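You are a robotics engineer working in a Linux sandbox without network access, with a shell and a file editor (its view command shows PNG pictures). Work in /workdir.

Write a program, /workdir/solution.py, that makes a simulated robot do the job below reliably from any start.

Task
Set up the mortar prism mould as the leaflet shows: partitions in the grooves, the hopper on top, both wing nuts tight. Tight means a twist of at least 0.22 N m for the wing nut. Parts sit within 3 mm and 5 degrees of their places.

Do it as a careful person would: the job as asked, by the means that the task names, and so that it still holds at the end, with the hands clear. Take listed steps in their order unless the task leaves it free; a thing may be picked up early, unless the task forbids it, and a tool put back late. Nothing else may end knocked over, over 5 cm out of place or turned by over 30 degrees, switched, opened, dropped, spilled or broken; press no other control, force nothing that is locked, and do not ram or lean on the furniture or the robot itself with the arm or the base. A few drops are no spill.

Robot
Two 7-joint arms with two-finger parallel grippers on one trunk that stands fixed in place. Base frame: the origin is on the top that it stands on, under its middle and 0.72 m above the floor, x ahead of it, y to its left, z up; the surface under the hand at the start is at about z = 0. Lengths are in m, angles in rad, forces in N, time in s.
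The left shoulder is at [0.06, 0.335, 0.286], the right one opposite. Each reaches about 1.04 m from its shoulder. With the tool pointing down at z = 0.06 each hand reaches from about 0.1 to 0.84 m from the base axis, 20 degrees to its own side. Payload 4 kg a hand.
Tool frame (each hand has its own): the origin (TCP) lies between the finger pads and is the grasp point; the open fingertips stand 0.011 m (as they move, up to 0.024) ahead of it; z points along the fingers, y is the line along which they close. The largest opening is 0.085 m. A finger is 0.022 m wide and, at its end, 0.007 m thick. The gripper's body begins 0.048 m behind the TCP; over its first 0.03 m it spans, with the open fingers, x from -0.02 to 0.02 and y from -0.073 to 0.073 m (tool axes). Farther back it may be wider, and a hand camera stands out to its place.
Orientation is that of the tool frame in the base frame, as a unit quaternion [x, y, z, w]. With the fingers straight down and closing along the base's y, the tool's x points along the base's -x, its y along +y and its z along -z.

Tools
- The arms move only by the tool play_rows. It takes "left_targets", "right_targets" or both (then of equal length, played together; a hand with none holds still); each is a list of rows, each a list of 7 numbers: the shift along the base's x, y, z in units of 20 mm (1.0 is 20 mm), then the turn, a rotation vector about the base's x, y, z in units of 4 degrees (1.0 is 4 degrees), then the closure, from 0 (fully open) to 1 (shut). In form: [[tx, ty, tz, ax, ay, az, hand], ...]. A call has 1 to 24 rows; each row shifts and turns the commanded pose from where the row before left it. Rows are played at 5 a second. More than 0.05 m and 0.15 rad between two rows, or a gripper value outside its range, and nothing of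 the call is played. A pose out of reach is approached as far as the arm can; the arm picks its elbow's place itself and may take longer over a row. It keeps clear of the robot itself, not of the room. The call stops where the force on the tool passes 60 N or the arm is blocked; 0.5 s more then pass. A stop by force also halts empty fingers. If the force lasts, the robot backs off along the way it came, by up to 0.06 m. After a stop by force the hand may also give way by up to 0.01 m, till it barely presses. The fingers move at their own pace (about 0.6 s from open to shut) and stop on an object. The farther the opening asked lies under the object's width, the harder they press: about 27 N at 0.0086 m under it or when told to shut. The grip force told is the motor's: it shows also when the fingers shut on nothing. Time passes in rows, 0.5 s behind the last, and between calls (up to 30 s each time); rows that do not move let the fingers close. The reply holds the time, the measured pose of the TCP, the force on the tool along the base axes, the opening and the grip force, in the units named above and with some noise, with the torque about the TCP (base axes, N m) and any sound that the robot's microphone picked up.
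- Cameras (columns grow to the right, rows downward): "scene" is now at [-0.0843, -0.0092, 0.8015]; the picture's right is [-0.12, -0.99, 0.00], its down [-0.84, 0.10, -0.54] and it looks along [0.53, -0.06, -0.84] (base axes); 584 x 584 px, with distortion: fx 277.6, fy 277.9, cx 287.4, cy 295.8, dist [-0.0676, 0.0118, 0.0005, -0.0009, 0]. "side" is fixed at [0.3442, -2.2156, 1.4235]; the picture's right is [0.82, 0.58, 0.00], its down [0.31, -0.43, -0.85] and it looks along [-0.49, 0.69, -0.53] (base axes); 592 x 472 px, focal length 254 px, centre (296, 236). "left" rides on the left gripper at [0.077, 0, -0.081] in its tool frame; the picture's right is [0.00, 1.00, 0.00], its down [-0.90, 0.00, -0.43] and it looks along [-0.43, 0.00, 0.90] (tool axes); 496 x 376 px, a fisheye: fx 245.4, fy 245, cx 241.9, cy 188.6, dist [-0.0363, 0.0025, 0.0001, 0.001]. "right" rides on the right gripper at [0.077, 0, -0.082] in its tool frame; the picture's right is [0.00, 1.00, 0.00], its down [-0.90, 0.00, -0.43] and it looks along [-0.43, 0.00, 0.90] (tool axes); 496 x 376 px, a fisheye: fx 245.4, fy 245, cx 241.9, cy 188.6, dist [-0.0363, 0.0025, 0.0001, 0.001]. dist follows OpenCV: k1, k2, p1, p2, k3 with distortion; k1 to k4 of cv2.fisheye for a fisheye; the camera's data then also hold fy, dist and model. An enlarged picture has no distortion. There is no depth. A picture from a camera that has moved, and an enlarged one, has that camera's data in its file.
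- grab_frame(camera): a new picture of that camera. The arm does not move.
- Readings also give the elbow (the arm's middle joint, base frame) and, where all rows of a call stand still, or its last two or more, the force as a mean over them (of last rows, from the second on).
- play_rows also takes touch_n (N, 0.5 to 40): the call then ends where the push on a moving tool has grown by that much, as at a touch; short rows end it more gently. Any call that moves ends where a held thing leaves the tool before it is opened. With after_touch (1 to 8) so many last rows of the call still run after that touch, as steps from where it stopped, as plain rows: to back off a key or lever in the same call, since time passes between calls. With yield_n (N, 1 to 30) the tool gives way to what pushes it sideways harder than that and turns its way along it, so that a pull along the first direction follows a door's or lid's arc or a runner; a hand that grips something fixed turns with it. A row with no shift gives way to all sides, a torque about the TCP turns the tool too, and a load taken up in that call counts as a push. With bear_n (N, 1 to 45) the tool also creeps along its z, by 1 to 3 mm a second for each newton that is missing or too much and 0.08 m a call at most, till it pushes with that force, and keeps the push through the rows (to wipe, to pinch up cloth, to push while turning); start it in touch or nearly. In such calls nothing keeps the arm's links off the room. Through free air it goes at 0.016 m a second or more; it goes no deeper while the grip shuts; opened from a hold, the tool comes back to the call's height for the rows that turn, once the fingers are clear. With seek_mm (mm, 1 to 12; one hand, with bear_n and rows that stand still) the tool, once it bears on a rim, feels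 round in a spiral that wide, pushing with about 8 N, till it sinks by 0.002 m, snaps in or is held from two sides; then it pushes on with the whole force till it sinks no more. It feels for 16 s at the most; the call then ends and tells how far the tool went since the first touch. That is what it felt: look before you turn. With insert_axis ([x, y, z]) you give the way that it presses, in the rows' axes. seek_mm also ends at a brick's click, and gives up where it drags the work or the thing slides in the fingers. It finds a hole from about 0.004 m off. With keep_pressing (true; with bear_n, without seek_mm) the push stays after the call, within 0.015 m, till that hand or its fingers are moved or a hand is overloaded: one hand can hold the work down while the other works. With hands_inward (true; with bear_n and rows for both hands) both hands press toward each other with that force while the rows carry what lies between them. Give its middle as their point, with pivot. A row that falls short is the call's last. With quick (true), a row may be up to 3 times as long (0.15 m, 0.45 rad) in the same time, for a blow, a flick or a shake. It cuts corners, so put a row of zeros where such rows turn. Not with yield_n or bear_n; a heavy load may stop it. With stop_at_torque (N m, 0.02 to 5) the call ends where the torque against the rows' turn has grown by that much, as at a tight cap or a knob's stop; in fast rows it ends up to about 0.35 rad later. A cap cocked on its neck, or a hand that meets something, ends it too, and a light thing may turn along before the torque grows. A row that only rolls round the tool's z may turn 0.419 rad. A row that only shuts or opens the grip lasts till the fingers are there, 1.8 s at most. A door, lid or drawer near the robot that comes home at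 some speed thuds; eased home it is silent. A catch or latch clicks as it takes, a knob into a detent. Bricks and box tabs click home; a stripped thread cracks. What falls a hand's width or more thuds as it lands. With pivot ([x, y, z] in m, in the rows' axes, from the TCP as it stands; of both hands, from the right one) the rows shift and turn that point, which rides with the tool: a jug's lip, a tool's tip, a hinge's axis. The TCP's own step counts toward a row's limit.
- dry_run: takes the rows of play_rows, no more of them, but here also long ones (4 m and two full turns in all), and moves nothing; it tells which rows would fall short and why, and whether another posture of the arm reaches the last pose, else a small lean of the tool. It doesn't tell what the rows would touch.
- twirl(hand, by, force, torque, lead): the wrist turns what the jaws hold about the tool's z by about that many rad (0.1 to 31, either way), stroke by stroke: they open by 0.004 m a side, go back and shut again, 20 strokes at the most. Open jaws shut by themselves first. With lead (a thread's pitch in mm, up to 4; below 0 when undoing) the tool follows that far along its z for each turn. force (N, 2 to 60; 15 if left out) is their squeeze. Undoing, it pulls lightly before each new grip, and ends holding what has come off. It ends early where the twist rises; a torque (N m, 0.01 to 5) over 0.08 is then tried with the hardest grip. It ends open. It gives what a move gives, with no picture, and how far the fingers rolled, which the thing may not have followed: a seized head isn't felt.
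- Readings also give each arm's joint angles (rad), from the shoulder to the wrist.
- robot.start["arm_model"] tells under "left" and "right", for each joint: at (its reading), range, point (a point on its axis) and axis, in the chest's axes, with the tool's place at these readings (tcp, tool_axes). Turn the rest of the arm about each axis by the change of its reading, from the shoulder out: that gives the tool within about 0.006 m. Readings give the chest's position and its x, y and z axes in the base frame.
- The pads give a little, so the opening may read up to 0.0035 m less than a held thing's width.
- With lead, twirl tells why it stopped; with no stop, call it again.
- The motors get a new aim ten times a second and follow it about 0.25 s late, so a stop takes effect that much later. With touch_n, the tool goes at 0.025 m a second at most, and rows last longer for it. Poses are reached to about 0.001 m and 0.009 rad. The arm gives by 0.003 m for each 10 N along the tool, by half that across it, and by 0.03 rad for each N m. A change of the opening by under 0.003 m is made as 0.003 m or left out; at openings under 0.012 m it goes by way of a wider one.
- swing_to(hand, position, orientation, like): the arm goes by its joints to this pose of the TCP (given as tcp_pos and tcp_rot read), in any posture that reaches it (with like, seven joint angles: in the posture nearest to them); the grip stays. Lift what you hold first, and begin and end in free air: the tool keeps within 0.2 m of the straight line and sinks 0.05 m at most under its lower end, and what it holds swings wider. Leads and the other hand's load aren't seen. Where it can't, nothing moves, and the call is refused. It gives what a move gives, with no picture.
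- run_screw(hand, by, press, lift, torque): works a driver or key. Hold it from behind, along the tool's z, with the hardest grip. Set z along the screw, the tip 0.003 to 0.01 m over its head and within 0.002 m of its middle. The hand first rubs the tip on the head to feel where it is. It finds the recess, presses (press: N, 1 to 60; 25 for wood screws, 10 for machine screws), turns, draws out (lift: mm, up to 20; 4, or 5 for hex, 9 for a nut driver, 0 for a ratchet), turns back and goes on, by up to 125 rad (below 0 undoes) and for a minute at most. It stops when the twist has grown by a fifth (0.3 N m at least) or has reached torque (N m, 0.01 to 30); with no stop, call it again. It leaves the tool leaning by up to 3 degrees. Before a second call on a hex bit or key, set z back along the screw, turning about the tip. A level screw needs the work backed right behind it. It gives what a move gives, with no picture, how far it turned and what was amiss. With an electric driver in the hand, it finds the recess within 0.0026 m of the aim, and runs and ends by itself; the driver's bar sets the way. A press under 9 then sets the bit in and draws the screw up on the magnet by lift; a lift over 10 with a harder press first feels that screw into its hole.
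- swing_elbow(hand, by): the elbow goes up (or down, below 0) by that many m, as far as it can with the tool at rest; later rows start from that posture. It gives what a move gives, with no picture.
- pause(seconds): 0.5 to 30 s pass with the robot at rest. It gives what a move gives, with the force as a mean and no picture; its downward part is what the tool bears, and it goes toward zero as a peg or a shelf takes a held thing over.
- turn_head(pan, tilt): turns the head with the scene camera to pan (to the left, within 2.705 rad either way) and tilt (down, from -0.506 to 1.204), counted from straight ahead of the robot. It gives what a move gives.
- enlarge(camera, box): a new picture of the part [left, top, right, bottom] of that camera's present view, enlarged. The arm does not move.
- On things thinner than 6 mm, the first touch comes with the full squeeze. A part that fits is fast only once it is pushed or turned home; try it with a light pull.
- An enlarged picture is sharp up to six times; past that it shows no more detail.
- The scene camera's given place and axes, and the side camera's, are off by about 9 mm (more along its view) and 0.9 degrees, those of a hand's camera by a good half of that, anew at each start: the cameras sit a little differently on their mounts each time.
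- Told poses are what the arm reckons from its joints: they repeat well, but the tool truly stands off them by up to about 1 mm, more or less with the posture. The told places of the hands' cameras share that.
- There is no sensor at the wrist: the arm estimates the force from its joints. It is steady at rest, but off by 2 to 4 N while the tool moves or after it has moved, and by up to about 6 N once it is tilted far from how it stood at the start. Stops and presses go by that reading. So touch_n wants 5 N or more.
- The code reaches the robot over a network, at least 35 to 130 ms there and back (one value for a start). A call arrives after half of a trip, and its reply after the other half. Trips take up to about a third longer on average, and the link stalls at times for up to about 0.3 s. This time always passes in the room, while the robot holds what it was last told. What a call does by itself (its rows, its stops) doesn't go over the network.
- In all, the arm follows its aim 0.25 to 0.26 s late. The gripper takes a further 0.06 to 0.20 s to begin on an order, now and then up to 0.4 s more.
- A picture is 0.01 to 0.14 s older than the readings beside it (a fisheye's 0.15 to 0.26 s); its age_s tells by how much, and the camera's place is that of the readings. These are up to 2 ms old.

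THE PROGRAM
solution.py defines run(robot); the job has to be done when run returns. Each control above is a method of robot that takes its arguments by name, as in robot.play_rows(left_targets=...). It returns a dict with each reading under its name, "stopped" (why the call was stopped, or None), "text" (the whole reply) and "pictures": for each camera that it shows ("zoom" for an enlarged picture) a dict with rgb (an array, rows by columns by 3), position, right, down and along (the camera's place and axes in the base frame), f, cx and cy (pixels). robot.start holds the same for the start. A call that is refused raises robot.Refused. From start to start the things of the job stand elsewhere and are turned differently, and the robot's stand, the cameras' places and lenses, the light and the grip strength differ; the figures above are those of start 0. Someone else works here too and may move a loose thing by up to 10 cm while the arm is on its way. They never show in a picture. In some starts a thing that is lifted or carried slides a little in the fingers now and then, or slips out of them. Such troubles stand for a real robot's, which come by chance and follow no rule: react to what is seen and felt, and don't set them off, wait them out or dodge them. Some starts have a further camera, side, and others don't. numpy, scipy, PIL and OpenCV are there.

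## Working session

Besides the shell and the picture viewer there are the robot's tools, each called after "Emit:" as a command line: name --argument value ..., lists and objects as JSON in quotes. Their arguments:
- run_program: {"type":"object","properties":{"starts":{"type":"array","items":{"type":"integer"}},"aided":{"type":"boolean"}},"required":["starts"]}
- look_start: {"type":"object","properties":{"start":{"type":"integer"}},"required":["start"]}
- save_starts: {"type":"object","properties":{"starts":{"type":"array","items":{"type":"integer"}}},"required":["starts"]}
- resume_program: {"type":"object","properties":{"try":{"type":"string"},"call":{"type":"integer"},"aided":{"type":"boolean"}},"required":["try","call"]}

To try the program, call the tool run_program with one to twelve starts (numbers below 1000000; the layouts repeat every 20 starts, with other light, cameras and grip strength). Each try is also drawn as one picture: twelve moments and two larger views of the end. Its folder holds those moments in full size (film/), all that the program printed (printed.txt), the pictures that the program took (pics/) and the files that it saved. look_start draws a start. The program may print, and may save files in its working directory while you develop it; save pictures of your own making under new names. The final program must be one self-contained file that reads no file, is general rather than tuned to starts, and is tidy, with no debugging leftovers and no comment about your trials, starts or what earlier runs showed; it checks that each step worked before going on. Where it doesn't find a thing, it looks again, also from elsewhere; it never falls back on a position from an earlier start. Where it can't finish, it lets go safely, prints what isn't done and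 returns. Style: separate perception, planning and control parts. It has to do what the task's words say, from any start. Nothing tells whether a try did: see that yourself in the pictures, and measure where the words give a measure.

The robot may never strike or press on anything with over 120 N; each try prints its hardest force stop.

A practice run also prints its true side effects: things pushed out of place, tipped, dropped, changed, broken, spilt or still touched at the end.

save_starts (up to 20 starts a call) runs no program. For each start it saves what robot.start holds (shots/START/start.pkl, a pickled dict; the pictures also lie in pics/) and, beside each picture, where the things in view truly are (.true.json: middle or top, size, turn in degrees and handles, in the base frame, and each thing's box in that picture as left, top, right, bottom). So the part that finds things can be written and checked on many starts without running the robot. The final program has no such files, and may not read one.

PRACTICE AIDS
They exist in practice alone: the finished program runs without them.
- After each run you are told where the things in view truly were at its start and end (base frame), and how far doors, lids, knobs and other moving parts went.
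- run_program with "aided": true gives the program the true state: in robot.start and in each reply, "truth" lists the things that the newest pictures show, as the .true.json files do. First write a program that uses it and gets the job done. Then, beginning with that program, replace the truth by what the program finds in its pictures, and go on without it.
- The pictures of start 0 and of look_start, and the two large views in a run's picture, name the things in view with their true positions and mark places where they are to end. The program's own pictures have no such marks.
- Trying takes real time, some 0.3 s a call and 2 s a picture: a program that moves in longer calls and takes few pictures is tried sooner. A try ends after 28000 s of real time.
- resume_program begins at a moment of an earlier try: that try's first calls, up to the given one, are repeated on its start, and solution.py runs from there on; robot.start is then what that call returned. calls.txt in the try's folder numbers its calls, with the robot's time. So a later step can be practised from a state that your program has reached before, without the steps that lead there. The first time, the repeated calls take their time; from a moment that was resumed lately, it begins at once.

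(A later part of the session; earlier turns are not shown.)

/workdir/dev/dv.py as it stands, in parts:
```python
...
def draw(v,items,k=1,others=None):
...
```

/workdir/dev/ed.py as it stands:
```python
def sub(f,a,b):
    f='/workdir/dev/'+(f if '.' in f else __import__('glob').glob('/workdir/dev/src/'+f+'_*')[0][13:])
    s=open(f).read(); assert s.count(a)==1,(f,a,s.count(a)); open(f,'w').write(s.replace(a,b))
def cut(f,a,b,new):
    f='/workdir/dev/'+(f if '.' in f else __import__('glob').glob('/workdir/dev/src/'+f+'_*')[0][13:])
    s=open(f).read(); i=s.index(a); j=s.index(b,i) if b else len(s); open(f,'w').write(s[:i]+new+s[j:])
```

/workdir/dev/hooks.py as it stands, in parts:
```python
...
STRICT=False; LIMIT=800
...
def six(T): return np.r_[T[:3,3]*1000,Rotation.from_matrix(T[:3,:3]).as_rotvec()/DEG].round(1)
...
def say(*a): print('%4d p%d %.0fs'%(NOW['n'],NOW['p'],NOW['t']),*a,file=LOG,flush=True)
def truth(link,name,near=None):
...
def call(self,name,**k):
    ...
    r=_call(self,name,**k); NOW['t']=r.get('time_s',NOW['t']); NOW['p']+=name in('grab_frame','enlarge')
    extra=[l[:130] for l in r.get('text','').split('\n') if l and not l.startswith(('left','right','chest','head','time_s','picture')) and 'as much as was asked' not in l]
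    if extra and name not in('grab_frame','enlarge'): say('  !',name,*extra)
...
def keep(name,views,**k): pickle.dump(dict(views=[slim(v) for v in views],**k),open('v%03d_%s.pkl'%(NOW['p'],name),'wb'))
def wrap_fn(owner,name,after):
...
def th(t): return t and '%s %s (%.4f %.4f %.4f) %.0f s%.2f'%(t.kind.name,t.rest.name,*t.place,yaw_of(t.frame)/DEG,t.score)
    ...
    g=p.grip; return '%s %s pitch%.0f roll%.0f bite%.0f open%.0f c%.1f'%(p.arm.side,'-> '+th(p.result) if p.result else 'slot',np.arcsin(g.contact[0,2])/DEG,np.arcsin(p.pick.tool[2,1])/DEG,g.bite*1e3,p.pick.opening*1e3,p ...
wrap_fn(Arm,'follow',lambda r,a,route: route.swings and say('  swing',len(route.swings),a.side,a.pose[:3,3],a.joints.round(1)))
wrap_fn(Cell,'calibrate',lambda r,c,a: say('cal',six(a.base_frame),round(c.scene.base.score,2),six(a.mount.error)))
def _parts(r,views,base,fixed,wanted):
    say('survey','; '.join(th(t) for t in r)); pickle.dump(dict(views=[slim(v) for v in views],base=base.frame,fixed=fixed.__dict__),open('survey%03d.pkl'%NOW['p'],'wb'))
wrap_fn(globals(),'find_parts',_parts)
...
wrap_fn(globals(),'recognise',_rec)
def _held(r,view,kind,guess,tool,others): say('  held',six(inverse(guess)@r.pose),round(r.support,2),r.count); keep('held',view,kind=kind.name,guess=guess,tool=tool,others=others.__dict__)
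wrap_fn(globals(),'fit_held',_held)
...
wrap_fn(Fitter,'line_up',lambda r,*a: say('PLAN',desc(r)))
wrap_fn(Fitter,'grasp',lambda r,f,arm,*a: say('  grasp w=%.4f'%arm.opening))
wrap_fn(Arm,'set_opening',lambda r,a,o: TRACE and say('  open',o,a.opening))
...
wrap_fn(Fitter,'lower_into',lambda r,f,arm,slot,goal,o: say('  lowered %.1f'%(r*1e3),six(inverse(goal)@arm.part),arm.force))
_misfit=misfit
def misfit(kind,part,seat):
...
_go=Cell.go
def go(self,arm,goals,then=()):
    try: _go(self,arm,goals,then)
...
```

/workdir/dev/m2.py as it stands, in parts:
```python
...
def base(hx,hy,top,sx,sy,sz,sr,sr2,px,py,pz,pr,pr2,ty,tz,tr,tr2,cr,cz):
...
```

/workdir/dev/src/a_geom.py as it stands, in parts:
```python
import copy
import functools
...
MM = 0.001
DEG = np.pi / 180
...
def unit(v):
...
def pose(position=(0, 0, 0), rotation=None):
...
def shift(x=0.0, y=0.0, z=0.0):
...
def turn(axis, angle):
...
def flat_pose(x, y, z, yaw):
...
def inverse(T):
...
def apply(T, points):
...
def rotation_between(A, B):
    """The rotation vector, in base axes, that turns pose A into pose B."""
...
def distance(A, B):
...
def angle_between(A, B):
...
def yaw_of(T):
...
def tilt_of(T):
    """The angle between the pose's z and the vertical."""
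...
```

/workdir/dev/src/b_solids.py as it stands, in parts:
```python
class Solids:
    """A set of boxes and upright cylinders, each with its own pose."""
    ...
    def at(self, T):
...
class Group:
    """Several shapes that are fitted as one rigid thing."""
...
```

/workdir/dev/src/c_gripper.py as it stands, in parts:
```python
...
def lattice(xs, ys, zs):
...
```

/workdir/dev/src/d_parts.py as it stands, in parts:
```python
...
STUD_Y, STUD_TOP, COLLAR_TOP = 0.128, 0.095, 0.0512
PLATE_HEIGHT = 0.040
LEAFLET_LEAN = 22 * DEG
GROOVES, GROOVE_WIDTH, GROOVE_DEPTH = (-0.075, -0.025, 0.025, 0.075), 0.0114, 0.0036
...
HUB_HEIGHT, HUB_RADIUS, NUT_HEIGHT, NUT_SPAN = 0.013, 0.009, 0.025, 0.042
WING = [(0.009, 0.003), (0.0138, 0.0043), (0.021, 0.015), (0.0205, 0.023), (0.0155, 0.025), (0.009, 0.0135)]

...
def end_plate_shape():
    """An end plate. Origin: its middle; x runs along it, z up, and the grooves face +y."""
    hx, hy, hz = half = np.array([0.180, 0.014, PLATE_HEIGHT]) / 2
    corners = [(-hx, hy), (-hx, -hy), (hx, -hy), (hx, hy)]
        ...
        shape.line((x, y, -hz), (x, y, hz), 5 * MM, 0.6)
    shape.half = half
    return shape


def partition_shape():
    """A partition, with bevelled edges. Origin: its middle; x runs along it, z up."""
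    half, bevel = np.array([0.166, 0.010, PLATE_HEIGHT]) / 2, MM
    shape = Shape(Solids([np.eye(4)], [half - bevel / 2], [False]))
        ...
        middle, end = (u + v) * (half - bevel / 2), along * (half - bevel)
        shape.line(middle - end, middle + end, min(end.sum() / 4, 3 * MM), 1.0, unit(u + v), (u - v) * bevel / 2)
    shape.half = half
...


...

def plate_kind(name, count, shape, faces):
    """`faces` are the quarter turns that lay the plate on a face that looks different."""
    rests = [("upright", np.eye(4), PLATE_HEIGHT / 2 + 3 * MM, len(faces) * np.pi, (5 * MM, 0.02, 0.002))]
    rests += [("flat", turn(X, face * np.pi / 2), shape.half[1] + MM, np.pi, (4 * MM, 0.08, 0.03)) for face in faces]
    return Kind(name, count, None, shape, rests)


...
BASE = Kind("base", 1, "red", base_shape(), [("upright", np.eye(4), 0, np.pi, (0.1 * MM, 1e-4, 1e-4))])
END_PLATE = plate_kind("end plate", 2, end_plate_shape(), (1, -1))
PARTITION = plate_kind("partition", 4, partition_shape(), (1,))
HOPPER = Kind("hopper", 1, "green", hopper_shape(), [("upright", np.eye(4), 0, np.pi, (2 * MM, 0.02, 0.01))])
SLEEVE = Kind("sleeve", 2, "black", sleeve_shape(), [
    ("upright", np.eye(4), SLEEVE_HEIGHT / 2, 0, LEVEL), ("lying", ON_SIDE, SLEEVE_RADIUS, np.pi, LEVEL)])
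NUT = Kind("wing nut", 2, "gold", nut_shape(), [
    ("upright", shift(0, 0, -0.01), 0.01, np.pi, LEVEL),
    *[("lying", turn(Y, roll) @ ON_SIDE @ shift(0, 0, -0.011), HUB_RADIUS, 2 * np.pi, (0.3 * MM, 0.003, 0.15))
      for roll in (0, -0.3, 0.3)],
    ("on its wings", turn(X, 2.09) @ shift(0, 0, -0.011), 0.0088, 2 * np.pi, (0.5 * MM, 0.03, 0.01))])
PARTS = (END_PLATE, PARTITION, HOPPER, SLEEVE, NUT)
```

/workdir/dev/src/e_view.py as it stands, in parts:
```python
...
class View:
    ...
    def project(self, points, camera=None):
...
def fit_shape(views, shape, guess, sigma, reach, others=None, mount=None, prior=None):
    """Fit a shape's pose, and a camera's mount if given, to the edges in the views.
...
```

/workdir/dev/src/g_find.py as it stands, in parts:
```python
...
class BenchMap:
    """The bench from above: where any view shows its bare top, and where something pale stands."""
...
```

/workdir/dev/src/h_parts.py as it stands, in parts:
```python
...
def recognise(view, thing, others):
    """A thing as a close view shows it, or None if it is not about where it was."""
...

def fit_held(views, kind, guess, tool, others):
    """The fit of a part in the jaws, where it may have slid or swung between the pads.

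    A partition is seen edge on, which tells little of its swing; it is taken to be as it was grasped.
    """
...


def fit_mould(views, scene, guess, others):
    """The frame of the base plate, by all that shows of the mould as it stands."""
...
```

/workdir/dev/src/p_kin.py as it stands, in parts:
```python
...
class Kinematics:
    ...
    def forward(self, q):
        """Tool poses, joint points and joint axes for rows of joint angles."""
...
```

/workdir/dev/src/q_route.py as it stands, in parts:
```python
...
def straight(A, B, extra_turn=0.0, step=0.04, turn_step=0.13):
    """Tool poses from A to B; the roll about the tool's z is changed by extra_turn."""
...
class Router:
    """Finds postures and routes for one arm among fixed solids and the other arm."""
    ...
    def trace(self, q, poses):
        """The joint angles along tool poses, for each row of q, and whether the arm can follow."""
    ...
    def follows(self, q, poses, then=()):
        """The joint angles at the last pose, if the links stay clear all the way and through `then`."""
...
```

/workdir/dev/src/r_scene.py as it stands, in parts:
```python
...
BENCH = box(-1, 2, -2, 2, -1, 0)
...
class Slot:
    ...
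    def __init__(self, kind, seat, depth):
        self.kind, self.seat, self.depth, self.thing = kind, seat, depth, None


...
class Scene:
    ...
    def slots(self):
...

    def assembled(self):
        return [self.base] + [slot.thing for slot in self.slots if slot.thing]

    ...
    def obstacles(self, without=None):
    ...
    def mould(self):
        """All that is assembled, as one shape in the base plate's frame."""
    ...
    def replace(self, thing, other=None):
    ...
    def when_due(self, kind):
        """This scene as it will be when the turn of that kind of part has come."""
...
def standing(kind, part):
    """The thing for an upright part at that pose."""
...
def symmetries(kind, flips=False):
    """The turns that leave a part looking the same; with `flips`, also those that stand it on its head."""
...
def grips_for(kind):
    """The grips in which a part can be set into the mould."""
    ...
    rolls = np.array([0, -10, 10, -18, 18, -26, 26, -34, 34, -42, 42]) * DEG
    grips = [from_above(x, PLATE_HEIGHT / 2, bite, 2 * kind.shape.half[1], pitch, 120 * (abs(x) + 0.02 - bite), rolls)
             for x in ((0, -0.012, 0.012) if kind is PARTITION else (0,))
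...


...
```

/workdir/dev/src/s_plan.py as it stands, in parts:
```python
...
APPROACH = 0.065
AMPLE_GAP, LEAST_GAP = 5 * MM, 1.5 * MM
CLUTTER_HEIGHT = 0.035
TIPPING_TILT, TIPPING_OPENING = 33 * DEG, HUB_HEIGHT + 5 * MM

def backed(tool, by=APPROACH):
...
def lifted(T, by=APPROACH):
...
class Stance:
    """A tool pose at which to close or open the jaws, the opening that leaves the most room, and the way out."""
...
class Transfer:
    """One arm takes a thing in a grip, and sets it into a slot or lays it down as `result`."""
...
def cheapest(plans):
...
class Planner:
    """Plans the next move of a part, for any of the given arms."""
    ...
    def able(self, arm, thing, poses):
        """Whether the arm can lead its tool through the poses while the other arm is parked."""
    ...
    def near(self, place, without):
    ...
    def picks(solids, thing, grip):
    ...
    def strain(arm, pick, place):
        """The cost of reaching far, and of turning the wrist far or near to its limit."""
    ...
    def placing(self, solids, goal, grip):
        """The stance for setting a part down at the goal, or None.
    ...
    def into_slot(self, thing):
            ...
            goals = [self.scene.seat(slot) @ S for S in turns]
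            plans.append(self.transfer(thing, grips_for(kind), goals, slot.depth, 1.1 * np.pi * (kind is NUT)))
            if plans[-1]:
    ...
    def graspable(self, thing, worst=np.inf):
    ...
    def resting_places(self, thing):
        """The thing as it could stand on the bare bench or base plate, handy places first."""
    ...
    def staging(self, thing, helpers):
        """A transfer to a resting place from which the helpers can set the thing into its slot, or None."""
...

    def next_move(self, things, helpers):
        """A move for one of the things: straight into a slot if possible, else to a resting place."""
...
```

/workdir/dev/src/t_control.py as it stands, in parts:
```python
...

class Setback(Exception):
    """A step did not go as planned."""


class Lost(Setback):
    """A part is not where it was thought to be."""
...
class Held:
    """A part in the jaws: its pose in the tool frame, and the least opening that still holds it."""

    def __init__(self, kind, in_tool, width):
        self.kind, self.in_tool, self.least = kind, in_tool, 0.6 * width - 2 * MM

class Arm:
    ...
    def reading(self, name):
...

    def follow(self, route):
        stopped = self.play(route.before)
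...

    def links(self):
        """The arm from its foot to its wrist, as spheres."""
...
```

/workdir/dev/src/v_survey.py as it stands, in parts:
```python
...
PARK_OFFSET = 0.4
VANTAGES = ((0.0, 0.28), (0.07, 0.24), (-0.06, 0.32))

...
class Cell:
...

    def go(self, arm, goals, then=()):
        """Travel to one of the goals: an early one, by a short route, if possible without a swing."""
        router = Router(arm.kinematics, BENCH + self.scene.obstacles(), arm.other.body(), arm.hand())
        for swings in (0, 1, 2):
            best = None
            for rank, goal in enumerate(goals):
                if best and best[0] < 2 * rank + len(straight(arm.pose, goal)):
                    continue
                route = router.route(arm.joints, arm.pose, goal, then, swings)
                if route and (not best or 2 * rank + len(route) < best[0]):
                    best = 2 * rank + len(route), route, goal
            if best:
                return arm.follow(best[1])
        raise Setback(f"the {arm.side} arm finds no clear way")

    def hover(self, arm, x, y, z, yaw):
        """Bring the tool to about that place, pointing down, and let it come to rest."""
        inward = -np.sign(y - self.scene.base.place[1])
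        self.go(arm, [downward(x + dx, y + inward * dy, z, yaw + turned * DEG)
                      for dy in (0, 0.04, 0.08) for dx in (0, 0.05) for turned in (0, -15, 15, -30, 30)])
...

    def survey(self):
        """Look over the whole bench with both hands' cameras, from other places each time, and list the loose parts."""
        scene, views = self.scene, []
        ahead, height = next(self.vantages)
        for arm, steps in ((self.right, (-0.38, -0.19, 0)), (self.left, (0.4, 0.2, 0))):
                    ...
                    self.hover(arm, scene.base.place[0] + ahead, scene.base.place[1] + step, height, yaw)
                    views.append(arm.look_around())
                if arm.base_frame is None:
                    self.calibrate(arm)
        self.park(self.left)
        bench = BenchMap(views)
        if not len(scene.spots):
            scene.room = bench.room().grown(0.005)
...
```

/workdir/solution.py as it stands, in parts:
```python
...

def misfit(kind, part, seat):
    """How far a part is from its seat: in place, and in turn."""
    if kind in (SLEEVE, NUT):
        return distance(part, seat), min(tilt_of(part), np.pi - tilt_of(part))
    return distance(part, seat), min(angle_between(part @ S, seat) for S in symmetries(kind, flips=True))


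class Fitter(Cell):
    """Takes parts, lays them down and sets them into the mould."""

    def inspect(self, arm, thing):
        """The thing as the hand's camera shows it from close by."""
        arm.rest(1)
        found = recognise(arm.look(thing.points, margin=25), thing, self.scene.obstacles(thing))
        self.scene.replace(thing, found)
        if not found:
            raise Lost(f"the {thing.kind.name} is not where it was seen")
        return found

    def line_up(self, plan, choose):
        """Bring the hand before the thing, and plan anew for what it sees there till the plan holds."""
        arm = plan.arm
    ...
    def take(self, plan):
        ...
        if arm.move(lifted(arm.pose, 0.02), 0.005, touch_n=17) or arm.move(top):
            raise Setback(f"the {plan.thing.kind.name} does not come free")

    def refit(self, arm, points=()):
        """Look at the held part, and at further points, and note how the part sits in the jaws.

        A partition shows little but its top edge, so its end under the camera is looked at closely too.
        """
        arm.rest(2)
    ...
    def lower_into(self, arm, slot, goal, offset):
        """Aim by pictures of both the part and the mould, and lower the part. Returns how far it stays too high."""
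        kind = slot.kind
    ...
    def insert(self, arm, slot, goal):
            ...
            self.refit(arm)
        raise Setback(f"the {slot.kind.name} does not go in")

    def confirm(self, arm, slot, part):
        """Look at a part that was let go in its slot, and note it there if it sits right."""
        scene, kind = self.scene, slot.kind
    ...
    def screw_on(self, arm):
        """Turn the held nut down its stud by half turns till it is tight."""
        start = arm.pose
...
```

View /workdir/pics/a.png

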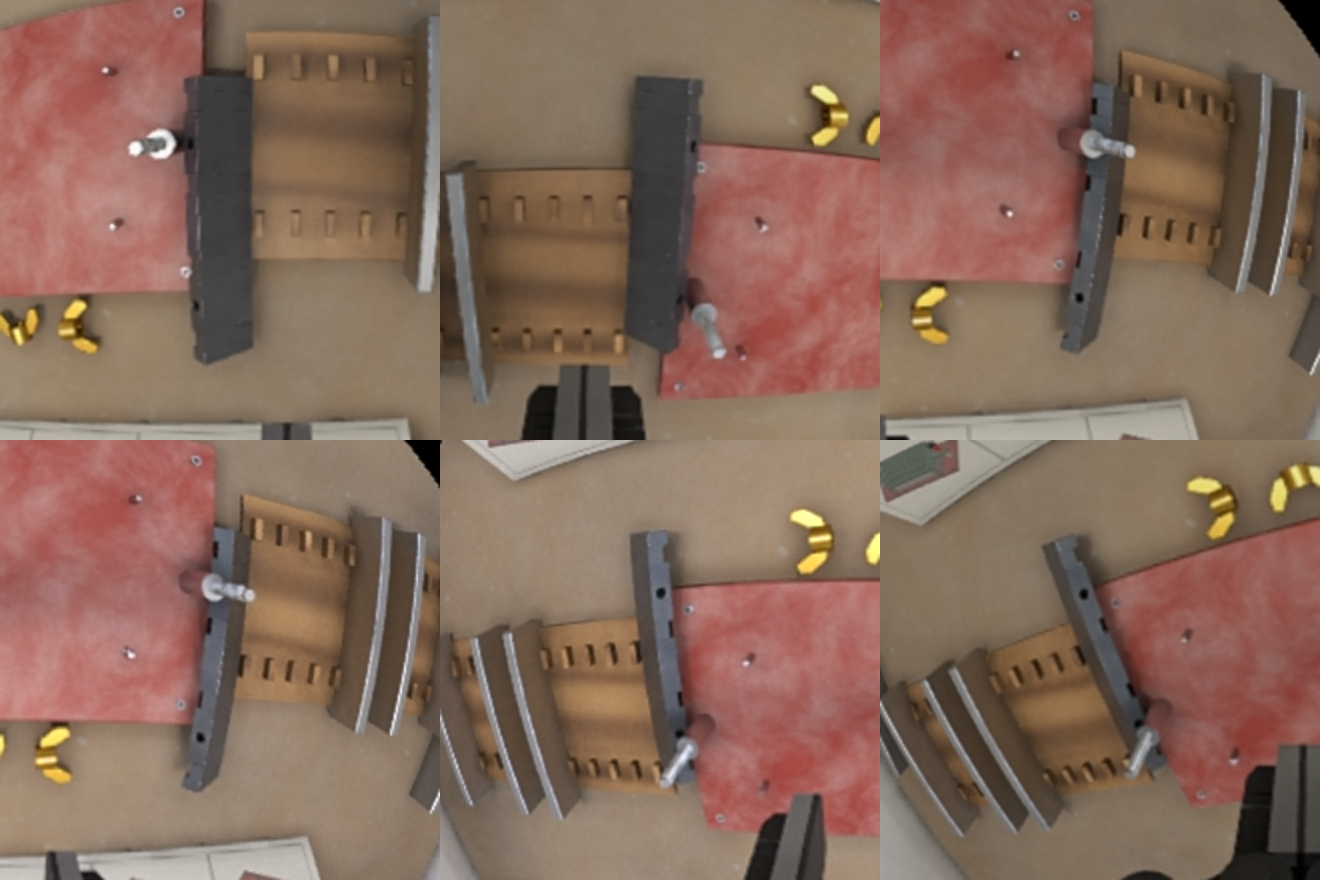

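```bash
cd /workdir/dev; cat > /tmp/e.py <<'EOF'
from ed import *
# --- perception
sub('d','min(end.sum() / 4, 3 * MM), 1.0,','min(end.sum() / 8, 3 * MM), 1.0,')
cut('h','def fit_held','def fit_mould','''def fit_held(views, kind, guess, tool, others, jolted=False):
    """The fit of a part in the jaws, where it may have slid down or swung between the pads.

    A partition is seen edge on, which tells little of its swing; unless jolted, it is taken to be as it was grasped.
    """
    across = tool[:3, 1]
    level = unit(np.cross(across, Z))
    pads = pose(guess[:3, 3], np.c_[level, across, np.cross(level, across)])
    in_pads = inverse(pads) @ guess
    shape = Group([(kind.shape, in_pads)])
    swings = jolted or kind is not PARTITION
    sigma = [(3 if swings else 1.2) * MM, MM, 4 * MM, 0.012, 0.1 if swings else 0.002, 0.05 if kind is NUT else 0.012]
    starts = [lifted(pads, -sunk * MM) for sunk in (0, 4, 8, 12)]
    fits = [fit_shape(views, shape, start, sigma, 0.002, others, prior=pads) for start in starts]
    if jolted or swings and max(fit.support for fit in fits) < 0.75:
        starts = [lifted(pads, -sunk * MM) @ turn(Y, angle * DEG) for angle in (-5, 5, -10, 10, -15, 15) for sunk in (-4, 0, 5)]
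        fits += [fit_shape(views, shape, start, sigma, 0.003, others, prior=pads) for start in starts]
    best = max(fits, key=lambda fit: fit.support - 4 * distance(fit.pose, pads))
    best = fit_shape(views, shape, best.pose, sigma, 0.0015, others, prior=pads)
    best.pose = best.pose @ in_pads
    return best


''')
open('src/h_parts.py','a').write('''

def misfit(kind, part, seat):
    """How far a part is from its seat: in place, and in turn."""
    if kind in (SLEEVE, NUT):
        return distance(part, seat), min(tilt_of(part), np.pi - tilt_of(part))
    return distance(part, seat), min(angle_between(part @ S, seat) for S in symmetries(kind, flips=True))


def find_seated(views, scene, frame, slot, guesses):
    """The part that sits right in a slot, or None. `frame` is the base plate's for these views' arm."""
    kind = slot.kind
    frame = fit_mould(views, scene, frame, kind.shape.solids.at(guesses[0]))
    back, others = scene.base.frame @ inverse(frame), scene.mould().solids.at(frame)
    sigma = [1.5 * MM, 1.5 * MM, MM, 0.01, 0.01, 0.2 if kind is NUT else 0.01]
    fit = max((fit_shape(views, kind.shape, guess, sigma, 0.003, others) for guess in guesses), key=lambda fit: fit.support)
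    thing = standing(kind, back @ fit.pose)
    off, turned = misfit(kind, thing.pose, scene.seat(slot))
    say('  seated?', kind.name, round(fit.support, 2), fit.count)
    return thing if fit.support > 0.5 and off < 3.5 * MM + NUT_TRAVEL * (kind is NUT) and turned < 3 * DEG else None
''')
sub('d','WING = [','NUT_TRAVEL = 7 * MM\nWING = [')
# --- scene
sub('r','''self.kind, self.seat, self.depth, self.thing = kind, seat, depth, None
''','''self.kind, self.seat, self.depth = kind, seat, depth
        self.thing, self.tight = None, False

    @property
    def done(self):
        return bool(self.thing) and (self.tight or self.kind is not NUT)
''')
sub('r','''    def assembled(self):''','''    def open_slots(self):
        """The unfinished slots of the leaflet's first unfinished step."""
        return next(filter(None, ([slot for slot in step if not slot.done] for step in self.steps)), [])

    def assembled(self):''')
# --- planner
sub('s','''    def next_move(self''','''    def putting_away(self, arm, thing, grip):
        """A transfer that lays a thing, which the arm holds already, in a resting place; or None."""
        for there in self.resting_places(thing):
            place = self.placing(self.near(there.place, thing), there.pose, grip)
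            if place and self.able(arm, thing, [lifted(place.tool), place.tool, place.way(place.tool)]):
                plan = Transfer(arm, thing, grip, None, place, place.cost)
                plan.result = there
                return plan
        return None

    def tightening(self, slot):
        """The transfer that takes a nut on its stud and only turns it, or None."""
        scene = copy.copy(self.scene)
        scene.steps = [[other for other in step if other is not slot] for step in scene.steps]
        solids = Planner(scene, self.arms).near(slot.thing.place, None)
        grip = grips_for(NUT)[0]
        plans = [Transfer(arm, slot.thing, grip, pick, pick, self.strain(arm, pick.tool, pick.tool))
                 for pick in self.picks(solids, slot.thing, grip) for arm in self.arms]
        return cheapest(plan for plan in plans if self.able(
            plan.arm, None, [backed(plan.pick.tool)] + [plan.pick.tool @ turn(Z, a * STROKE) for a in (0, 0.55, 1.1)]))

    def next_move(self''')
sub('s','slot.depth, 1.1 * np.pi * (kind is NUT)','slot.depth, 1.1 * STROKE * (kind is NUT)')
sub('s','CLUTTER_HEIGHT = 0.035','CLUTTER_HEIGHT = 0.035\nSTROKE = np.pi')
# --- control
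sub('t','''    def __init__(self, kind, in_tool, width):
        self.kind, self.in_tool, self.least = kind, in_tool, 0.6 * width - 2 * MM''','''    def __init__(self, kind, grip, in_tool):
        self.kind, self.grip, self.in_tool, self.least = kind, grip, in_tool, 0.6 * grip.width - 2 * MM''')
cut('t','    def follow(self','    def links(self','''    def travel(self, poses, still_clear):
        """Play the poses stretch by stretch, as long as the rest is clear from the posture that the arm has come to."""
        for i in range(0, len(poses), STRETCH):
            if i and not still_clear(poses[i:]):
                return False
            stopped = self.play(poses[i:i + STRETCH])
            if stopped:
                raise Setback(f"the {self.side} arm was stopped: {stopped}")
        return True

    def swing(self, T, joints):
        stopped = self.order("swing_to", hand=self.side, position=T[:3, 3].tolist(), like=joints.tolist(),
                             orientation=Rotation.from_matrix(T[:3, :3]).as_quat().tolist())
        if stopped and "left the tool" not in stopped:
            raise Setback(f"the {self.side} arm was stopped: {stopped}")
        return not stopped

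''')
sub('t','''

class Setback(Exception):''','''
STRETCH = 9


class Setback(Exception):''')
cut('v','    def go(self','    def hover(self','''    def go(self, arm, goals, then=()):
        """Travel to one of the goals, from which the arm can go on through `then`."""
        router = Router(arm.kinematics, BENCH + self.scene.obstacles(), arm.other.body(), arm.hand())

        def still_clear(poses):
            return router.follows(arm.joints, poses) is not None

        for _ in range(5):
            route = router.best_route(arm.joints, arm.pose, goals, then)
            if not route:
                break
            predicted(router, arm, route)
            if (arm.travel(route.before, still_clear) and all(arm.swing(*swing) for swing in route.swings)
                    and arm.travel(route.after, still_clear) and router.follows(arm.joints, [arm.pose], then) is not None):
                return predicted(router, arm)
            say('   replan', arm.joints)
        raise Setback(f"the {arm.side} arm finds no clear way")

''')
open('src/q_route.py','a').write('''
    def best_route(self, q, start, goals, then):
        """A route to one of the goals: an early one, by a short way, if possible without a swing."""
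        for swings in (0, 1, 2):
            best = None
            for rank, goal in enumerate(goals):
                if best and best[0] < 2 * rank + len(straight(start, goal)):
                    continue
                route = self.route(q, start, goal, then, swings)
                if route and (not best or 2 * rank + len(route) < best[0]):
                    best = 2 * rank + len(route), route
            if best:
                return best[1]
        return None
''')
sub('v','''                    views.append(arm.look_around())
''','''                    views.append(arm.look_around())
                    if step == 0 and arm.base_frame is not None:
                        close[arm].append(arm.look(scene.base.points))
''')
sub('v','''        scene, views = self.scene, []
        ahead''','''        scene, views, close = self.scene, [], {arm: [] for arm in self.arms}
        ahead''')
sub('v','''        bench = BenchMap(views)
''','''        self.note_seated(self.left, close[self.left])
        bench = BenchMap(views)
''')
sub('v','''    def survey(self):''','''    def note_seated(self, arm, views):
        """Note the parts that sit in their slots already, as one may that slipped out of the jaws over it."""
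        scene = self.scene
        for step in scene.steps:
            for slot in (slot for slot in step if not slot.thing):
                seat = arm.base_frame @ inverse(scene.base.frame) @ scene.seat(slot)
                guesses = [seat] if slot.kind is not NUT else [
                    lifted(seat, -share * NUT_TRAVEL) @ turn(Z, yaw * DEG) for share in (0, 0.5, 1) for yaw in range(0, 180, 20)]
                slot.thing = find_seated(views, scene, arm.base_frame, slot, guesses)
            if not all(slot.thing for slot in step):
                return

    def survey(self):''')
sub('v','((0.0, 0.28), (0.07, 0.24), (-0.06, 0.32))','((0.0, 0.28), (0.07, 0.24), (0.03, 0.2))')
EOF
python3 - < /tmp/e.py
cat > src/w_skills.py <<'EOF'


# ======================================================================
# Control: handling the parts
# ======================================================================

TOUCH, PUSH = 9, 10
HOVER_HIGH, HOVER_LOW = 0.045, 0.012
TIGHT = 0.4
SEATED = 2.5 * MM
AIM_OFFSETS = 0.7 * MM * np.array([(0, 0), (0, 0), (1, 1), (-1, -1), (1, -1), (-1, 1)])


class Fitter(Cell):
    """Takes parts, lays them down and sets them into the mould."""

    def inspect(self, arm, thing):
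        """The thing as the hand's camera shows it from close by."""
        arm.rest(1)
        found = recognise(arm.look(thing.points, margin=25), thing, self.scene.obstacles(thing))
        self.scene.replace(thing, found)
        if not found:
            raise Lost(f"the {thing.kind.name} is not where it was seen")
        return found

    def line_up(self, plan, choose):
        """Bring the hand before the thing, and plan anew for what it sees there till the plan holds."""
        arm = plan.arm
        self.park(arm.other)
        for _ in range(3):
            arm.set_opening(plan.pick.opening)
            self.go(arm, [backed(plan.pick.tool)], [plan.pick.tool])
            thing = self.inspect(arm, plan.thing)
            plan = choose(thing, [arm]) if thing.kind is plan.thing.kind else None
            if not plan or distance(backed(plan.pick.tool), arm.pose) < 0.015 > angle_between(plan.pick.tool, arm.pose) / 20:
                break
        return plan

    def grasp(self, plan):
        """Bring the jaws round the thing and close them."""
        arm, stance, grip = plan.arm, plan.pick, plan.grip
        arm.set_opening(stance.opening)
        self.go(arm, [backed(stance.tool)], [stance.tool])
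        stopped = arm.move(backed(stance.tool, 0.008), 0.008, touch_n=TOUCH) or arm.move(stance.tool, 0.004, touch_n=TOUCH)
        if not stopped:
            arm.set_opening(0)
        if stopped or not -5 * MM < arm.opening - grip.width < 3 * MM:
            arm.set_opening(stance.opening)
            arm.move(backed(stance.tool))
            raise Lost(f"the jaws did not close on the {plan.thing.kind.name} as planned")
        arm.held = Held(plan.thing.kind, grip, inverse(grip.tool))
        self.scene.replace(plan.thing)

    def take(self, plan):
        arm = plan.arm
        self.grasp(plan)
        if arm.move(lifted(plan.pick.tool, 0.02), 0.005, touch_n=17) or arm.move(lifted(plan.pick.tool)):
            arm.move(plan.pick.tool, 0.004, touch_n=TOUCH)
            self.release(arm, plan.pick)
            raise Lost(f"the {plan.thing.kind.name} does not come free")

    def refit(self, arm, points=(), jolted=False):
        """Look at the held part, and at further points, and note how the part sits in the jaws.

        A partition shows little but its top edge, so its end under the camera is looked at closely too.
        """
        arm.rest(2)
        kind = arm.held.kind
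        views = [arm.look(np.vstack([apply(arm.part, kind.shape.points), *points]))]
        if kind is PARTITION:
            ends = apply(arm.part, lattice([-0.076, 0.076], [0], [-PLATE_HEIGHT / 2, PLATE_HEIGHT / 2]))
            views.append(arm.look(ends[[np.linalg.norm(ends - views[0].eye, axis=1).argmin()]]))
        fit = fit_held(views, kind, arm.part, arm.pose, self.scene.obstacles(), jolted)
        if fit.support > 0.4:
            arm.held.in_tool = inverse(arm.pose) @ fit.pose
        return views

    def release(self, arm, stance):
        arm.held = None
        arm.set_opening(stance.opening)
        arm.move(stance.way(arm.pose, 0.012), 0.004)
        arm.move(stance.way(arm.pose, APPROACH - 0.012))

    def lay_down(self, plan):
        arm, goal = plan.arm, plan.place.tool @ inverse(plan.grip.tool)
        self.go(arm, [arm.tool_for(lifted(goal, HOVER_HIGH))], [arm.tool_for(goal)])
        self.refit(arm)
        if not arm.move(arm.tool_for(lifted(goal, 0.006)), 0.008, touch_n=TOUCH):
            arm.move(arm.tool_for(lifted(goal, -0.001)), 0.002, touch_n=6)
        say('  down',six(arm.pose),arm.force,arm.opening)
        self.release(arm, plan.place)
        truth(self.link,plan.result.kind.name,plan.result.pose)
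        self.scene.replace(None, plan.result)

    def let_go(self, arm):
        """Put away what the hand holds; where that cannot be done, lower it onto what is below and open."""
        if arm.held:
            with contextlib.suppress(Setback):
                plan = Planner(self.scene, [arm]).putting_away(arm, standing(arm.held.kind, arm.part), arm.held.grip)
                if plan:
                    self.lay_down(plan)
        if arm.held:
            stance = Stance(arm.pose, arm.opening + 0.012, lifted)
            arm.held = None
            arm.move(lifted(arm.pose, 0.02 - arm.pose[2, 3]), 0.005, touch_n=TOUCH)
            self.release(arm, stance)
            raise Lost("a part had to be let go")

    @staticmethod
    def lead_into_grooves(arm, entry):
        """Dip a partition's far end and nose it into its groove; then let the near end down, wagging it."""
        far = -np.sign(arm.pose[:3, 0] @ entry[:3, 0])
        corner = shift(far * PARTITION_SIZE[0] / 2, 0, -PLATE_HEIGHT / 2)

        def tool(ahead, aside, depth, dip, wag):
            there = shift(far * ahead * MM, aside * MM, -depth * MM) @ turn(Z, wag * DEG) @ turn(Y, far * dip * DEG)
            return arm.tool_for(entry @ corner @ there @ inverse(corner))

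        waves = np.sin(np.arange(1, 21) * np.pi / 4)
        arm.play([tool(-6, 0, depth, dip, 0) for depth, dip in ((-3, 0), (-3, 0), (1, 1.6), (6, 3.3), (6, 3.3))]
                 + [tool(ahead, 2 * wave, 6, 3.3, 0) for ahead, wave in zip(np.linspace(-3, 2, 16), waves)])
        say('   nosed',six(inverse(entry)@arm.part),arm.force,arm.reading('moment'))
        arm.play([tool(2, 0, 6, dip, 0.9 * wave) for dip, wave in zip(np.linspace(2.2, 0, 20), waves)] + [tool(0, 0, 8, 0, 0)] * 2)

    def lower_into(self, arm, slot, goal, offset):
        """Aim by pictures of both the part and the mould, and lower the part. Returns how far it stays too high."""
        kind = slot.kind
        arm.move(arm.tool_for(lifted(goal, slot.depth + HOVER_LOW)))
        views = self.refit(arm, [apply(lifted(goal, by), kind.shape.points) for by in (0, -0.05 * (kind is NUT))])
        frame = fit_mould(views, self.scene, arm.base_frame, kind.shape.solids.at(arm.part))
        goal = frame @ inverse(arm.base_frame) @ goal @ shift(*offset)
        if kind is PARTITION:
            self.lead_into_grooves(arm, lifted(goal, slot.depth))
            say('   felt',six(inverse(lifted(goal, slot.depth))@arm.part),arm.force,arm.reading('moment')); truth(self.link,'partition',arm.part)
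        else:
            arm.move(arm.tool_for(lifted(goal, slot.depth + 0.003)))

        def press_down():
            arm.move(lifted(arm.pose, goal[2, 3] - arm.part[2, 3] - 0.004), 0.004, touch_n=7)
            return arm.part[2, 3] - goal[2, 3]

        height = press_down()
        if height > SEATED and kind is not PARTITION:
            say('   seek from', round(height*1e3,1))
            arm.rest(2, bear_n=PUSH, seek_mm=3)
            height = press_down()
        elif SEATED < height < 0.012:
            height = press_down()
        return height

    def insert(self, arm, slot, goal):
        """Set the held part into its slot. A partition that misses its grooves swings, and has to be grasped anew."""
        goal = arm.base_frame @ inverse(self.scene.base.frame) @ goal
        self.go(arm, [arm.tool_for(lifted(goal, slot.depth + HOVER_HIGH))], [arm.tool_for(goal)])
        self.refit(arm)
        for offset in AIM_OFFSETS[:1 if slot.kind is PARTITION else None]:
            height = self.lower_into(arm, slot, goal, offset)
            if height < SEATED:
                return
            arm.move(lifted(arm.pose, slot.depth + HOVER_HIGH - height), 0.01)
            self.refit(arm, jolted=True)
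        raise Setback(f"the {slot.kind.name} does not go in")

    def confirm(self, arm, slot, part):
        """Look at a part that was let go in its slot, and note it there if it sits right."""
        scene = self.scene
        arm.rest(1)
        views = [arm.look(apply(part, slot.kind.shape.points), margin=25)]
        seat = arm.base_frame @ inverse(scene.base.frame) @ scene.seat(slot)
        guesses = [flat_pose(*seat[:2, 3], part[2, 3] if slot.kind is NUT else seat[2, 3], yaw_of(part)), part]
        if slot.kind is NUT:
            guesses += [guesses[0] @ turn(Z, yaw * DEG) for yaw in range(-45, 46, 15)]
        slot.thing = None
        slot.thing = find_seated(views, scene, arm.base_frame, slot, guesses)
        if not slot.thing:
            raise Lost(f"the {slot.kind.name} does not sit right")

    def screw_on(self, arm):
        """Turn the held nut down its stud by half turns till it is tight."""
        start = arm.pose
        for _ in range(20):
            T = arm.pose
            stopped = arm.play([T @ turn(Z, a) for a in np.linspace(0, np.pi, 13)[1:]], bear_n=4, stop_at_torque=0.25)
            say('stroke',arm.pose[:3,3],round(rotation_between(T,arm.pose)[2]/DEG),arm.opening,arm.force,arm.reading('moment')); truth(self.link,'nut',arm.pose)
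            if stopped:
                break
            held, arm.held = arm.held, None
            arm.set_opening(NUT_SPAN + 0.012)
            T = pose([*start[:2, 3], arm.pose[2, 3]], start[:3, :3])
            arm.play([T @ turn(Z, a) for a in np.linspace(np.pi, 0, 9)])
            arm.set_opening(0)
            arm.held = held
        arm.rest(3); say(arm.joints,arm.reading('moment'))
        for k in range(10):
            arm.play([arm.pose@turn(Z,.1)]); arm.rest(3); say('more',arm.pose[:3,3],round(yaw_of(arm.pose)/DEG),arm.opening,arm.force,arm.reading('moment')); truth(self.link,'nut',arm.pose)
            if abs(arm.twist)>0.5: break

    def perform(self, plan):
        arm = plan.arm
        self.take(plan)
        if not plan.slot:
            return self.lay_down(plan)
        self.insert(arm, plan.slot, plan.place.tool @ inverse(plan.grip.tool))
        if plan.slot.kind is NUT:
            self.screw_on(arm)
            plan.place.opening = NUT_SPAN + 0.012
            plan.slot.tight = True
        part = arm.part
        self.release(arm, plan.place)
        self.confirm(arm, plan.slot, part)
EOF
cat > src/y_job.py <<'EOF'


# ======================================================================
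# The job
# ======================================================================

MOST_MOVES, MOST_SETBACKS_IN_A_ROW = 60, 5


class Job:
    """Follows the leaflet step by step, and takes up a step again where it went wrong."""

    def __init__(self, robot):
        self.fitter = Fitter(robot)
        self.scene, self.arms = self.fitter.scene, self.fitter.arms
        self.surveyed = False

    def move(self, things, choose):
        plan = choose(things, self.arms)
        if not plan:
            raise Lost("no part for this step can be found and taken")
        plan = self.fitter.line_up(plan, lambda thing, arms: choose([thing], arms))
        if plan:
            self.fitter.perform(plan)

    def onward(self, things, arms):
        return Planner(self.scene, arms).next_move(things, self.arms)

    def aside(self, things, arms):
        return Planner(self.scene, arms).staging(things[0], self.arms)

    def clear_the_way(self):
        """Small parts that the finished mould would wall in are first laid where they can be taken."""
        due = self.scene.open_slots()[0].kind
        for thing in [thing for thing in self.scene.things if thing.kind in (SLEEVE, NUT) and thing.kind is not due]:
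            if not Planner(self.scene.when_due(thing.kind), self.arms).graspable(thing, 2.5) and self.aside([thing], self.arms):
                self.move([thing], self.aside)

    def advance(self):
        """Make one move toward the leaflet's next step."""
        for arm in self.arms:
            self.fitter.let_go(arm)
        if not self.surveyed:
            self.fitter.survey()
            self.surveyed = True
            return self.clear_the_way()
        kind = self.scene.open_slots()[0].kind
        things = [thing for thing in self.scene.things if thing.kind is kind]
        lying = [thing for thing in things if kind is NUT and thing.rest.name != "upright"]
        self.move(lying or things, self.onward)

    def run(self):
        self.fitter.first_look()
        setbacks = 0
        for _ in range(MOST_MOVES):
            if not self.scene.open_slots() or setbacks >= MOST_SETBACKS_IN_A_ROW:
                break
            done = sum(slot.done for slot in self.scene.slots)
            try:
                self.advance()
            except Setback as setback:
                say('SETBACK', repr(setback))
                if STRICT: raise
                self.surveyed &= not isinstance(setback, Lost)
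                setbacks += 1
            if sum(slot.done for slot in self.scene.slots) > done:
                setbacks = 0
        for arm in self.arms:
            self.fitter.park(arm)


def run(robot):
    Job(robot).run()
EOF
cat > /tmp/e.py <<'EOF'
from ed import *
sub('a','import copy','import contextlib\nimport copy')
sub('d','PLATE_HEIGHT = 0.040','PLATE_HEIGHT = 0.040\nEND_PLATE_SIZE, PARTITION_SIZE = np.array([(0.180, 0.014, PLATE_HEIGHT), (0.166, 0.010, PLATE_HEIGHT)])')
sub('d','hx, hy, hz = half = np.array([0.180, 0.014, PLATE_HEIGHT]) / 2','hx, hy, hz = END_PLATE_SIZE / 2')
sub('d','np.array([0.166, 0.010, PLATE_HEIGHT]) / 2, MM','PARTITION_SIZE / 2, MM')
s=open('src/d_parts.py').read().replace('    shape.half = half\n',''); open('src/d_parts.py','w').write(s)
sub('d','def plate_kind(name, count, shape, faces)','def plate_kind(name, count, shape, size, faces)')
sub('d','shape.half[1] + MM','size[1] / 2 + MM')
sub('d','end_plate_shape(), (1, -1)','end_plate_shape(), END_PLATE_SIZE, (1, -1)')
sub('d','partition_shape(), (1,)','partition_shape(), PARTITION_SIZE, (1,)')
sub('d','PARTS = (END_PLATE','THICKNESS = {END_PLATE: END_PLATE_SIZE[1], PARTITION: PARTITION_SIZE[1]}\nPARTS = (END_PLATE')
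sub('r','2 * kind.shape.half[1]','THICKNESS[kind]')
sub('hooks.py',"wrap_fn(Arm,'follow',lambda r,a,route: route.swings and say('  swing',len(route.swings),a.side,a.pose[:3,3],a.joints.round(1)))",
"""wrap_fn(Arm,'swing',lambda r,a,T,q: say('  swing',a.side,a.pose[:3,3],a.joints.round(1)))
PRED={}; TRAILS=open('trails.pkl','wb')
def predicted(router,arm,route=None):
    if route is not None: PRED['q']=None if route.swings else router.trace(arm.joints[None],route.before)[0][0,-1]
    elif PRED['q'] is not None:
        e=arm.kinematics.forward(np.array([PRED['q'],arm.joints]))[1][:,3]
        if np.linalg.norm(e[0]-e[1])>0.03: say('   elbow off',e[1]-e[0],PRED['q'].round(2),arm.joints.round(2))
_rows=Arm.rows_to
def rows_to(self,poses):
    pickle.dump((self.side,self.joints,self.pose,np.array(poses)),TRAILS); TRAILS.flush(); return _rows(self,poses)
Arm.rows_to=rows_to""")
sub('hooks.py','def _held(r,view,kind,guess,tool,others)','def _held(r,view,kind,guess,tool,others,*a)')
sub('hooks.py',"lambda r,f,arm,*a: say('  grasp w=%.4f'%arm.opening)","lambda r,f,p: say('  grasp w=%.4f'%p.arm.opening,p.arm.reading('grasp_force'))")
sub('hooks.py',"_misfit=misfit","wrap_fn(globals(),'find_seated',lambda r,views,scene,frame,slot,g: keep('seated%d'%scene.slots.index(slot),views,frame=frame,guesses=g))\n_misfit=misfit")
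sub('hooks.py',"say('survey','; '.join(th(t) for t in r)); pickle.dump(dict(views","say('survey','; '.join(th(t) for t in r)); pickle.dump(dict(truth=NOW.get('truth'),views")
sub('hooks.py',"    extra=[l[:130]","    NOW.setdefault('truth',{}).update({(NOW['p'],i):x for i,x in enumerate(r.get('truth') or [])} if name=='grab_frame' else {})\n    extra=[l[:130]")
EOF
python3 - < /tmp/e.py; grep -n "half" src/*.py | grep "shape.half"; cat > /tmp/x.py <<'EOF'
from vw import *
for run,ns in (('039_start8',(50,52,55,57,60)),('039_start2',(50,52,55,57,60,62,65))):
  for n in ns:
    d=vload(run,n); o=Solids(**d['others']); g=d['guess']
    for j in (0,1):
        f=fit_held(d['views'],PARTITION,g,d['tool'],o,j); print(run,n,j,six(inverse(g)@f.pose),round(f.support,2),end=' | ')
    print()
print(truth(3)[:2] if isinstance(truth(3),list) else truth(3))
EOF
python3 - < /tmp/x.py | cut -c1-900
```

```text
039_start8 50 0 [ 1.8  -0.71 -3.65  0.22 -0.05  0.18] 0.73 | 039_start8 50 1 [ 1.9  -0.7  -3.4   0.26 -0.18  0.2 ] 0.73 | 
039_start8 52 0 [ 0.04 -0.05 -0.02  0.36  0.    0.01] 0.75 | 039_start8 52 1 [ 0.95  0.3   1.84  1.24 -0.98  0.07] 0.74 | 
039_start8 55 0 [ 0.72 -0.2   0.96 -0.44 -0.01 -0.3 ] 0.55 | 039_start8 55 1 [-3.37  0.08  0.18 -0.65 11.88 -0.4 ] 0.87 | 
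039_start8 57 0 [ 1.17  0.73  0.01 -0.9  -0.09  1.07] 0.6 | 039_start8 57 1 [-4.74  0.2  -6.17 -0.16 12.88 -0.08] 0.89 | 
039_start8 60 0 [ 0.57 -0.31 -1.66  0.09 -0.01  0.12] 0.51 | 039_start8 60 1 [-3.46 -0.99 -4.01 -0.13 12.04 -0.99] 0.93 | 
039_start2 50 0 [ 0.84 -0.73  0.11  0.07 -0.    0.39] 0.8 | 039_start2 50 1 [ 0.7  -0.78 -0.57 -0.01  0.39  0.36] 0.8 | 
039_start2 52 0 [-0.07 -0.26  0.    0.12  0.01  0.12] 0.8 | 039_start2 52 1 [-0.62 -0.42 -2.52  0.01  1.58  0.08] 0.81 | 
039_start2 55 0 [ 1.38  0.41 -1.37  0.07  0.02 -0.12] 0.71 | 039_start2 55 1 [-0.21  0.34  0.43  0.05 10.09 -0.16] 0.87 | 
039_start2 57 0 [ 0.08  0.36 -2.66  0.05  0.02  0.01] 0.78 | 039_start2 57 1 [-1.84  0.05  0.19  0.02 11.97 -0.08] 0.89 | 
039_start2 60 0 [-0.16 -0.45 -1.34 -0.    0.01 -0.04] 0.74 | 039_start2 60 1 [-1.91 -0.7   1.4   0.02 13.83 -0.07] 0.88 | 
039_start2 62 0 [-0.38 -0.14 -0.86 -0.04  0.01  0.08] 0.72 | 039_start2 62 1 [-2.18 -0.33  3.47 -0.09 13.5   0.04] 0.88 | 
039_start2 65 0 [ 0.16  0.64 -1.17  0.34  0.01  0.01] 0.74 | 039_start2 65 1 [-1.73  0.32  4.45 -0.02 13.06 -0.03] 0.89 | 
[{'name': 'clamp sleeve', 'centre': [0.443, 0.146, 0.013], 'size': [0.022, 0.022, 0.026], 'yaw': -80.0, 'tilt': 0, 'foot_top_z': [0.0, 0.026], 'box': [383, 130, 400, 146]}, {'name': 'clamp sleeve', 'centre': [0.461, -0.089, 0.013], 'size': [0.022, 0.022, 0.026], 'yaw': -61.0, 'tilt': 0, 'foot_top_z': [0.0, 0.026], 'box': [263, 132, 279, 149]}]
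```

```bash
cd /workdir/dev; cat > /tmp/x.py <<'EOF'
from vw import *
ims=[]
for run,n,j in (('039_start8',50,0),('039_start2',52,0)):
    d=vload(run,n); o=Solids(**d['others'])
    f=fit_held(d['views'],PARTITION,d['guess'],d['tool'],o,j)
    print(six(inverse(d['tool'])@f.pose))
    v=d['views'][0]; im=draw(v,[(PARTITION.shape,f.pose)]); h,w=im.shape[:2]; u=int(v.project(f.pose[None,:3,3])[0,0]); ims.append(cv2.resize(im[:,max(u-w//8,0):u+w//8],None,fx=800/h,fy=800/h,interpolation=cv2.INTER_CUBIC))
    v=d['views'][1]; im=draw(v,[(PARTITION.shape,f.pose)]); h,w=im.shape[:2]; ims.append(cv2.resize(im[:,w//5:4*w//5],None,fx=800/h,fy=800/h,interpolation=cv2.INTER_CUBIC))
out(ims)
EOF
python3 - < /tmp/x.py
```

```text
[   4.65    0.71   27.68 -178.81    0.32   18.86]
[   0.8     0.99   24.34 -179.81    0.79   -0.02]
```

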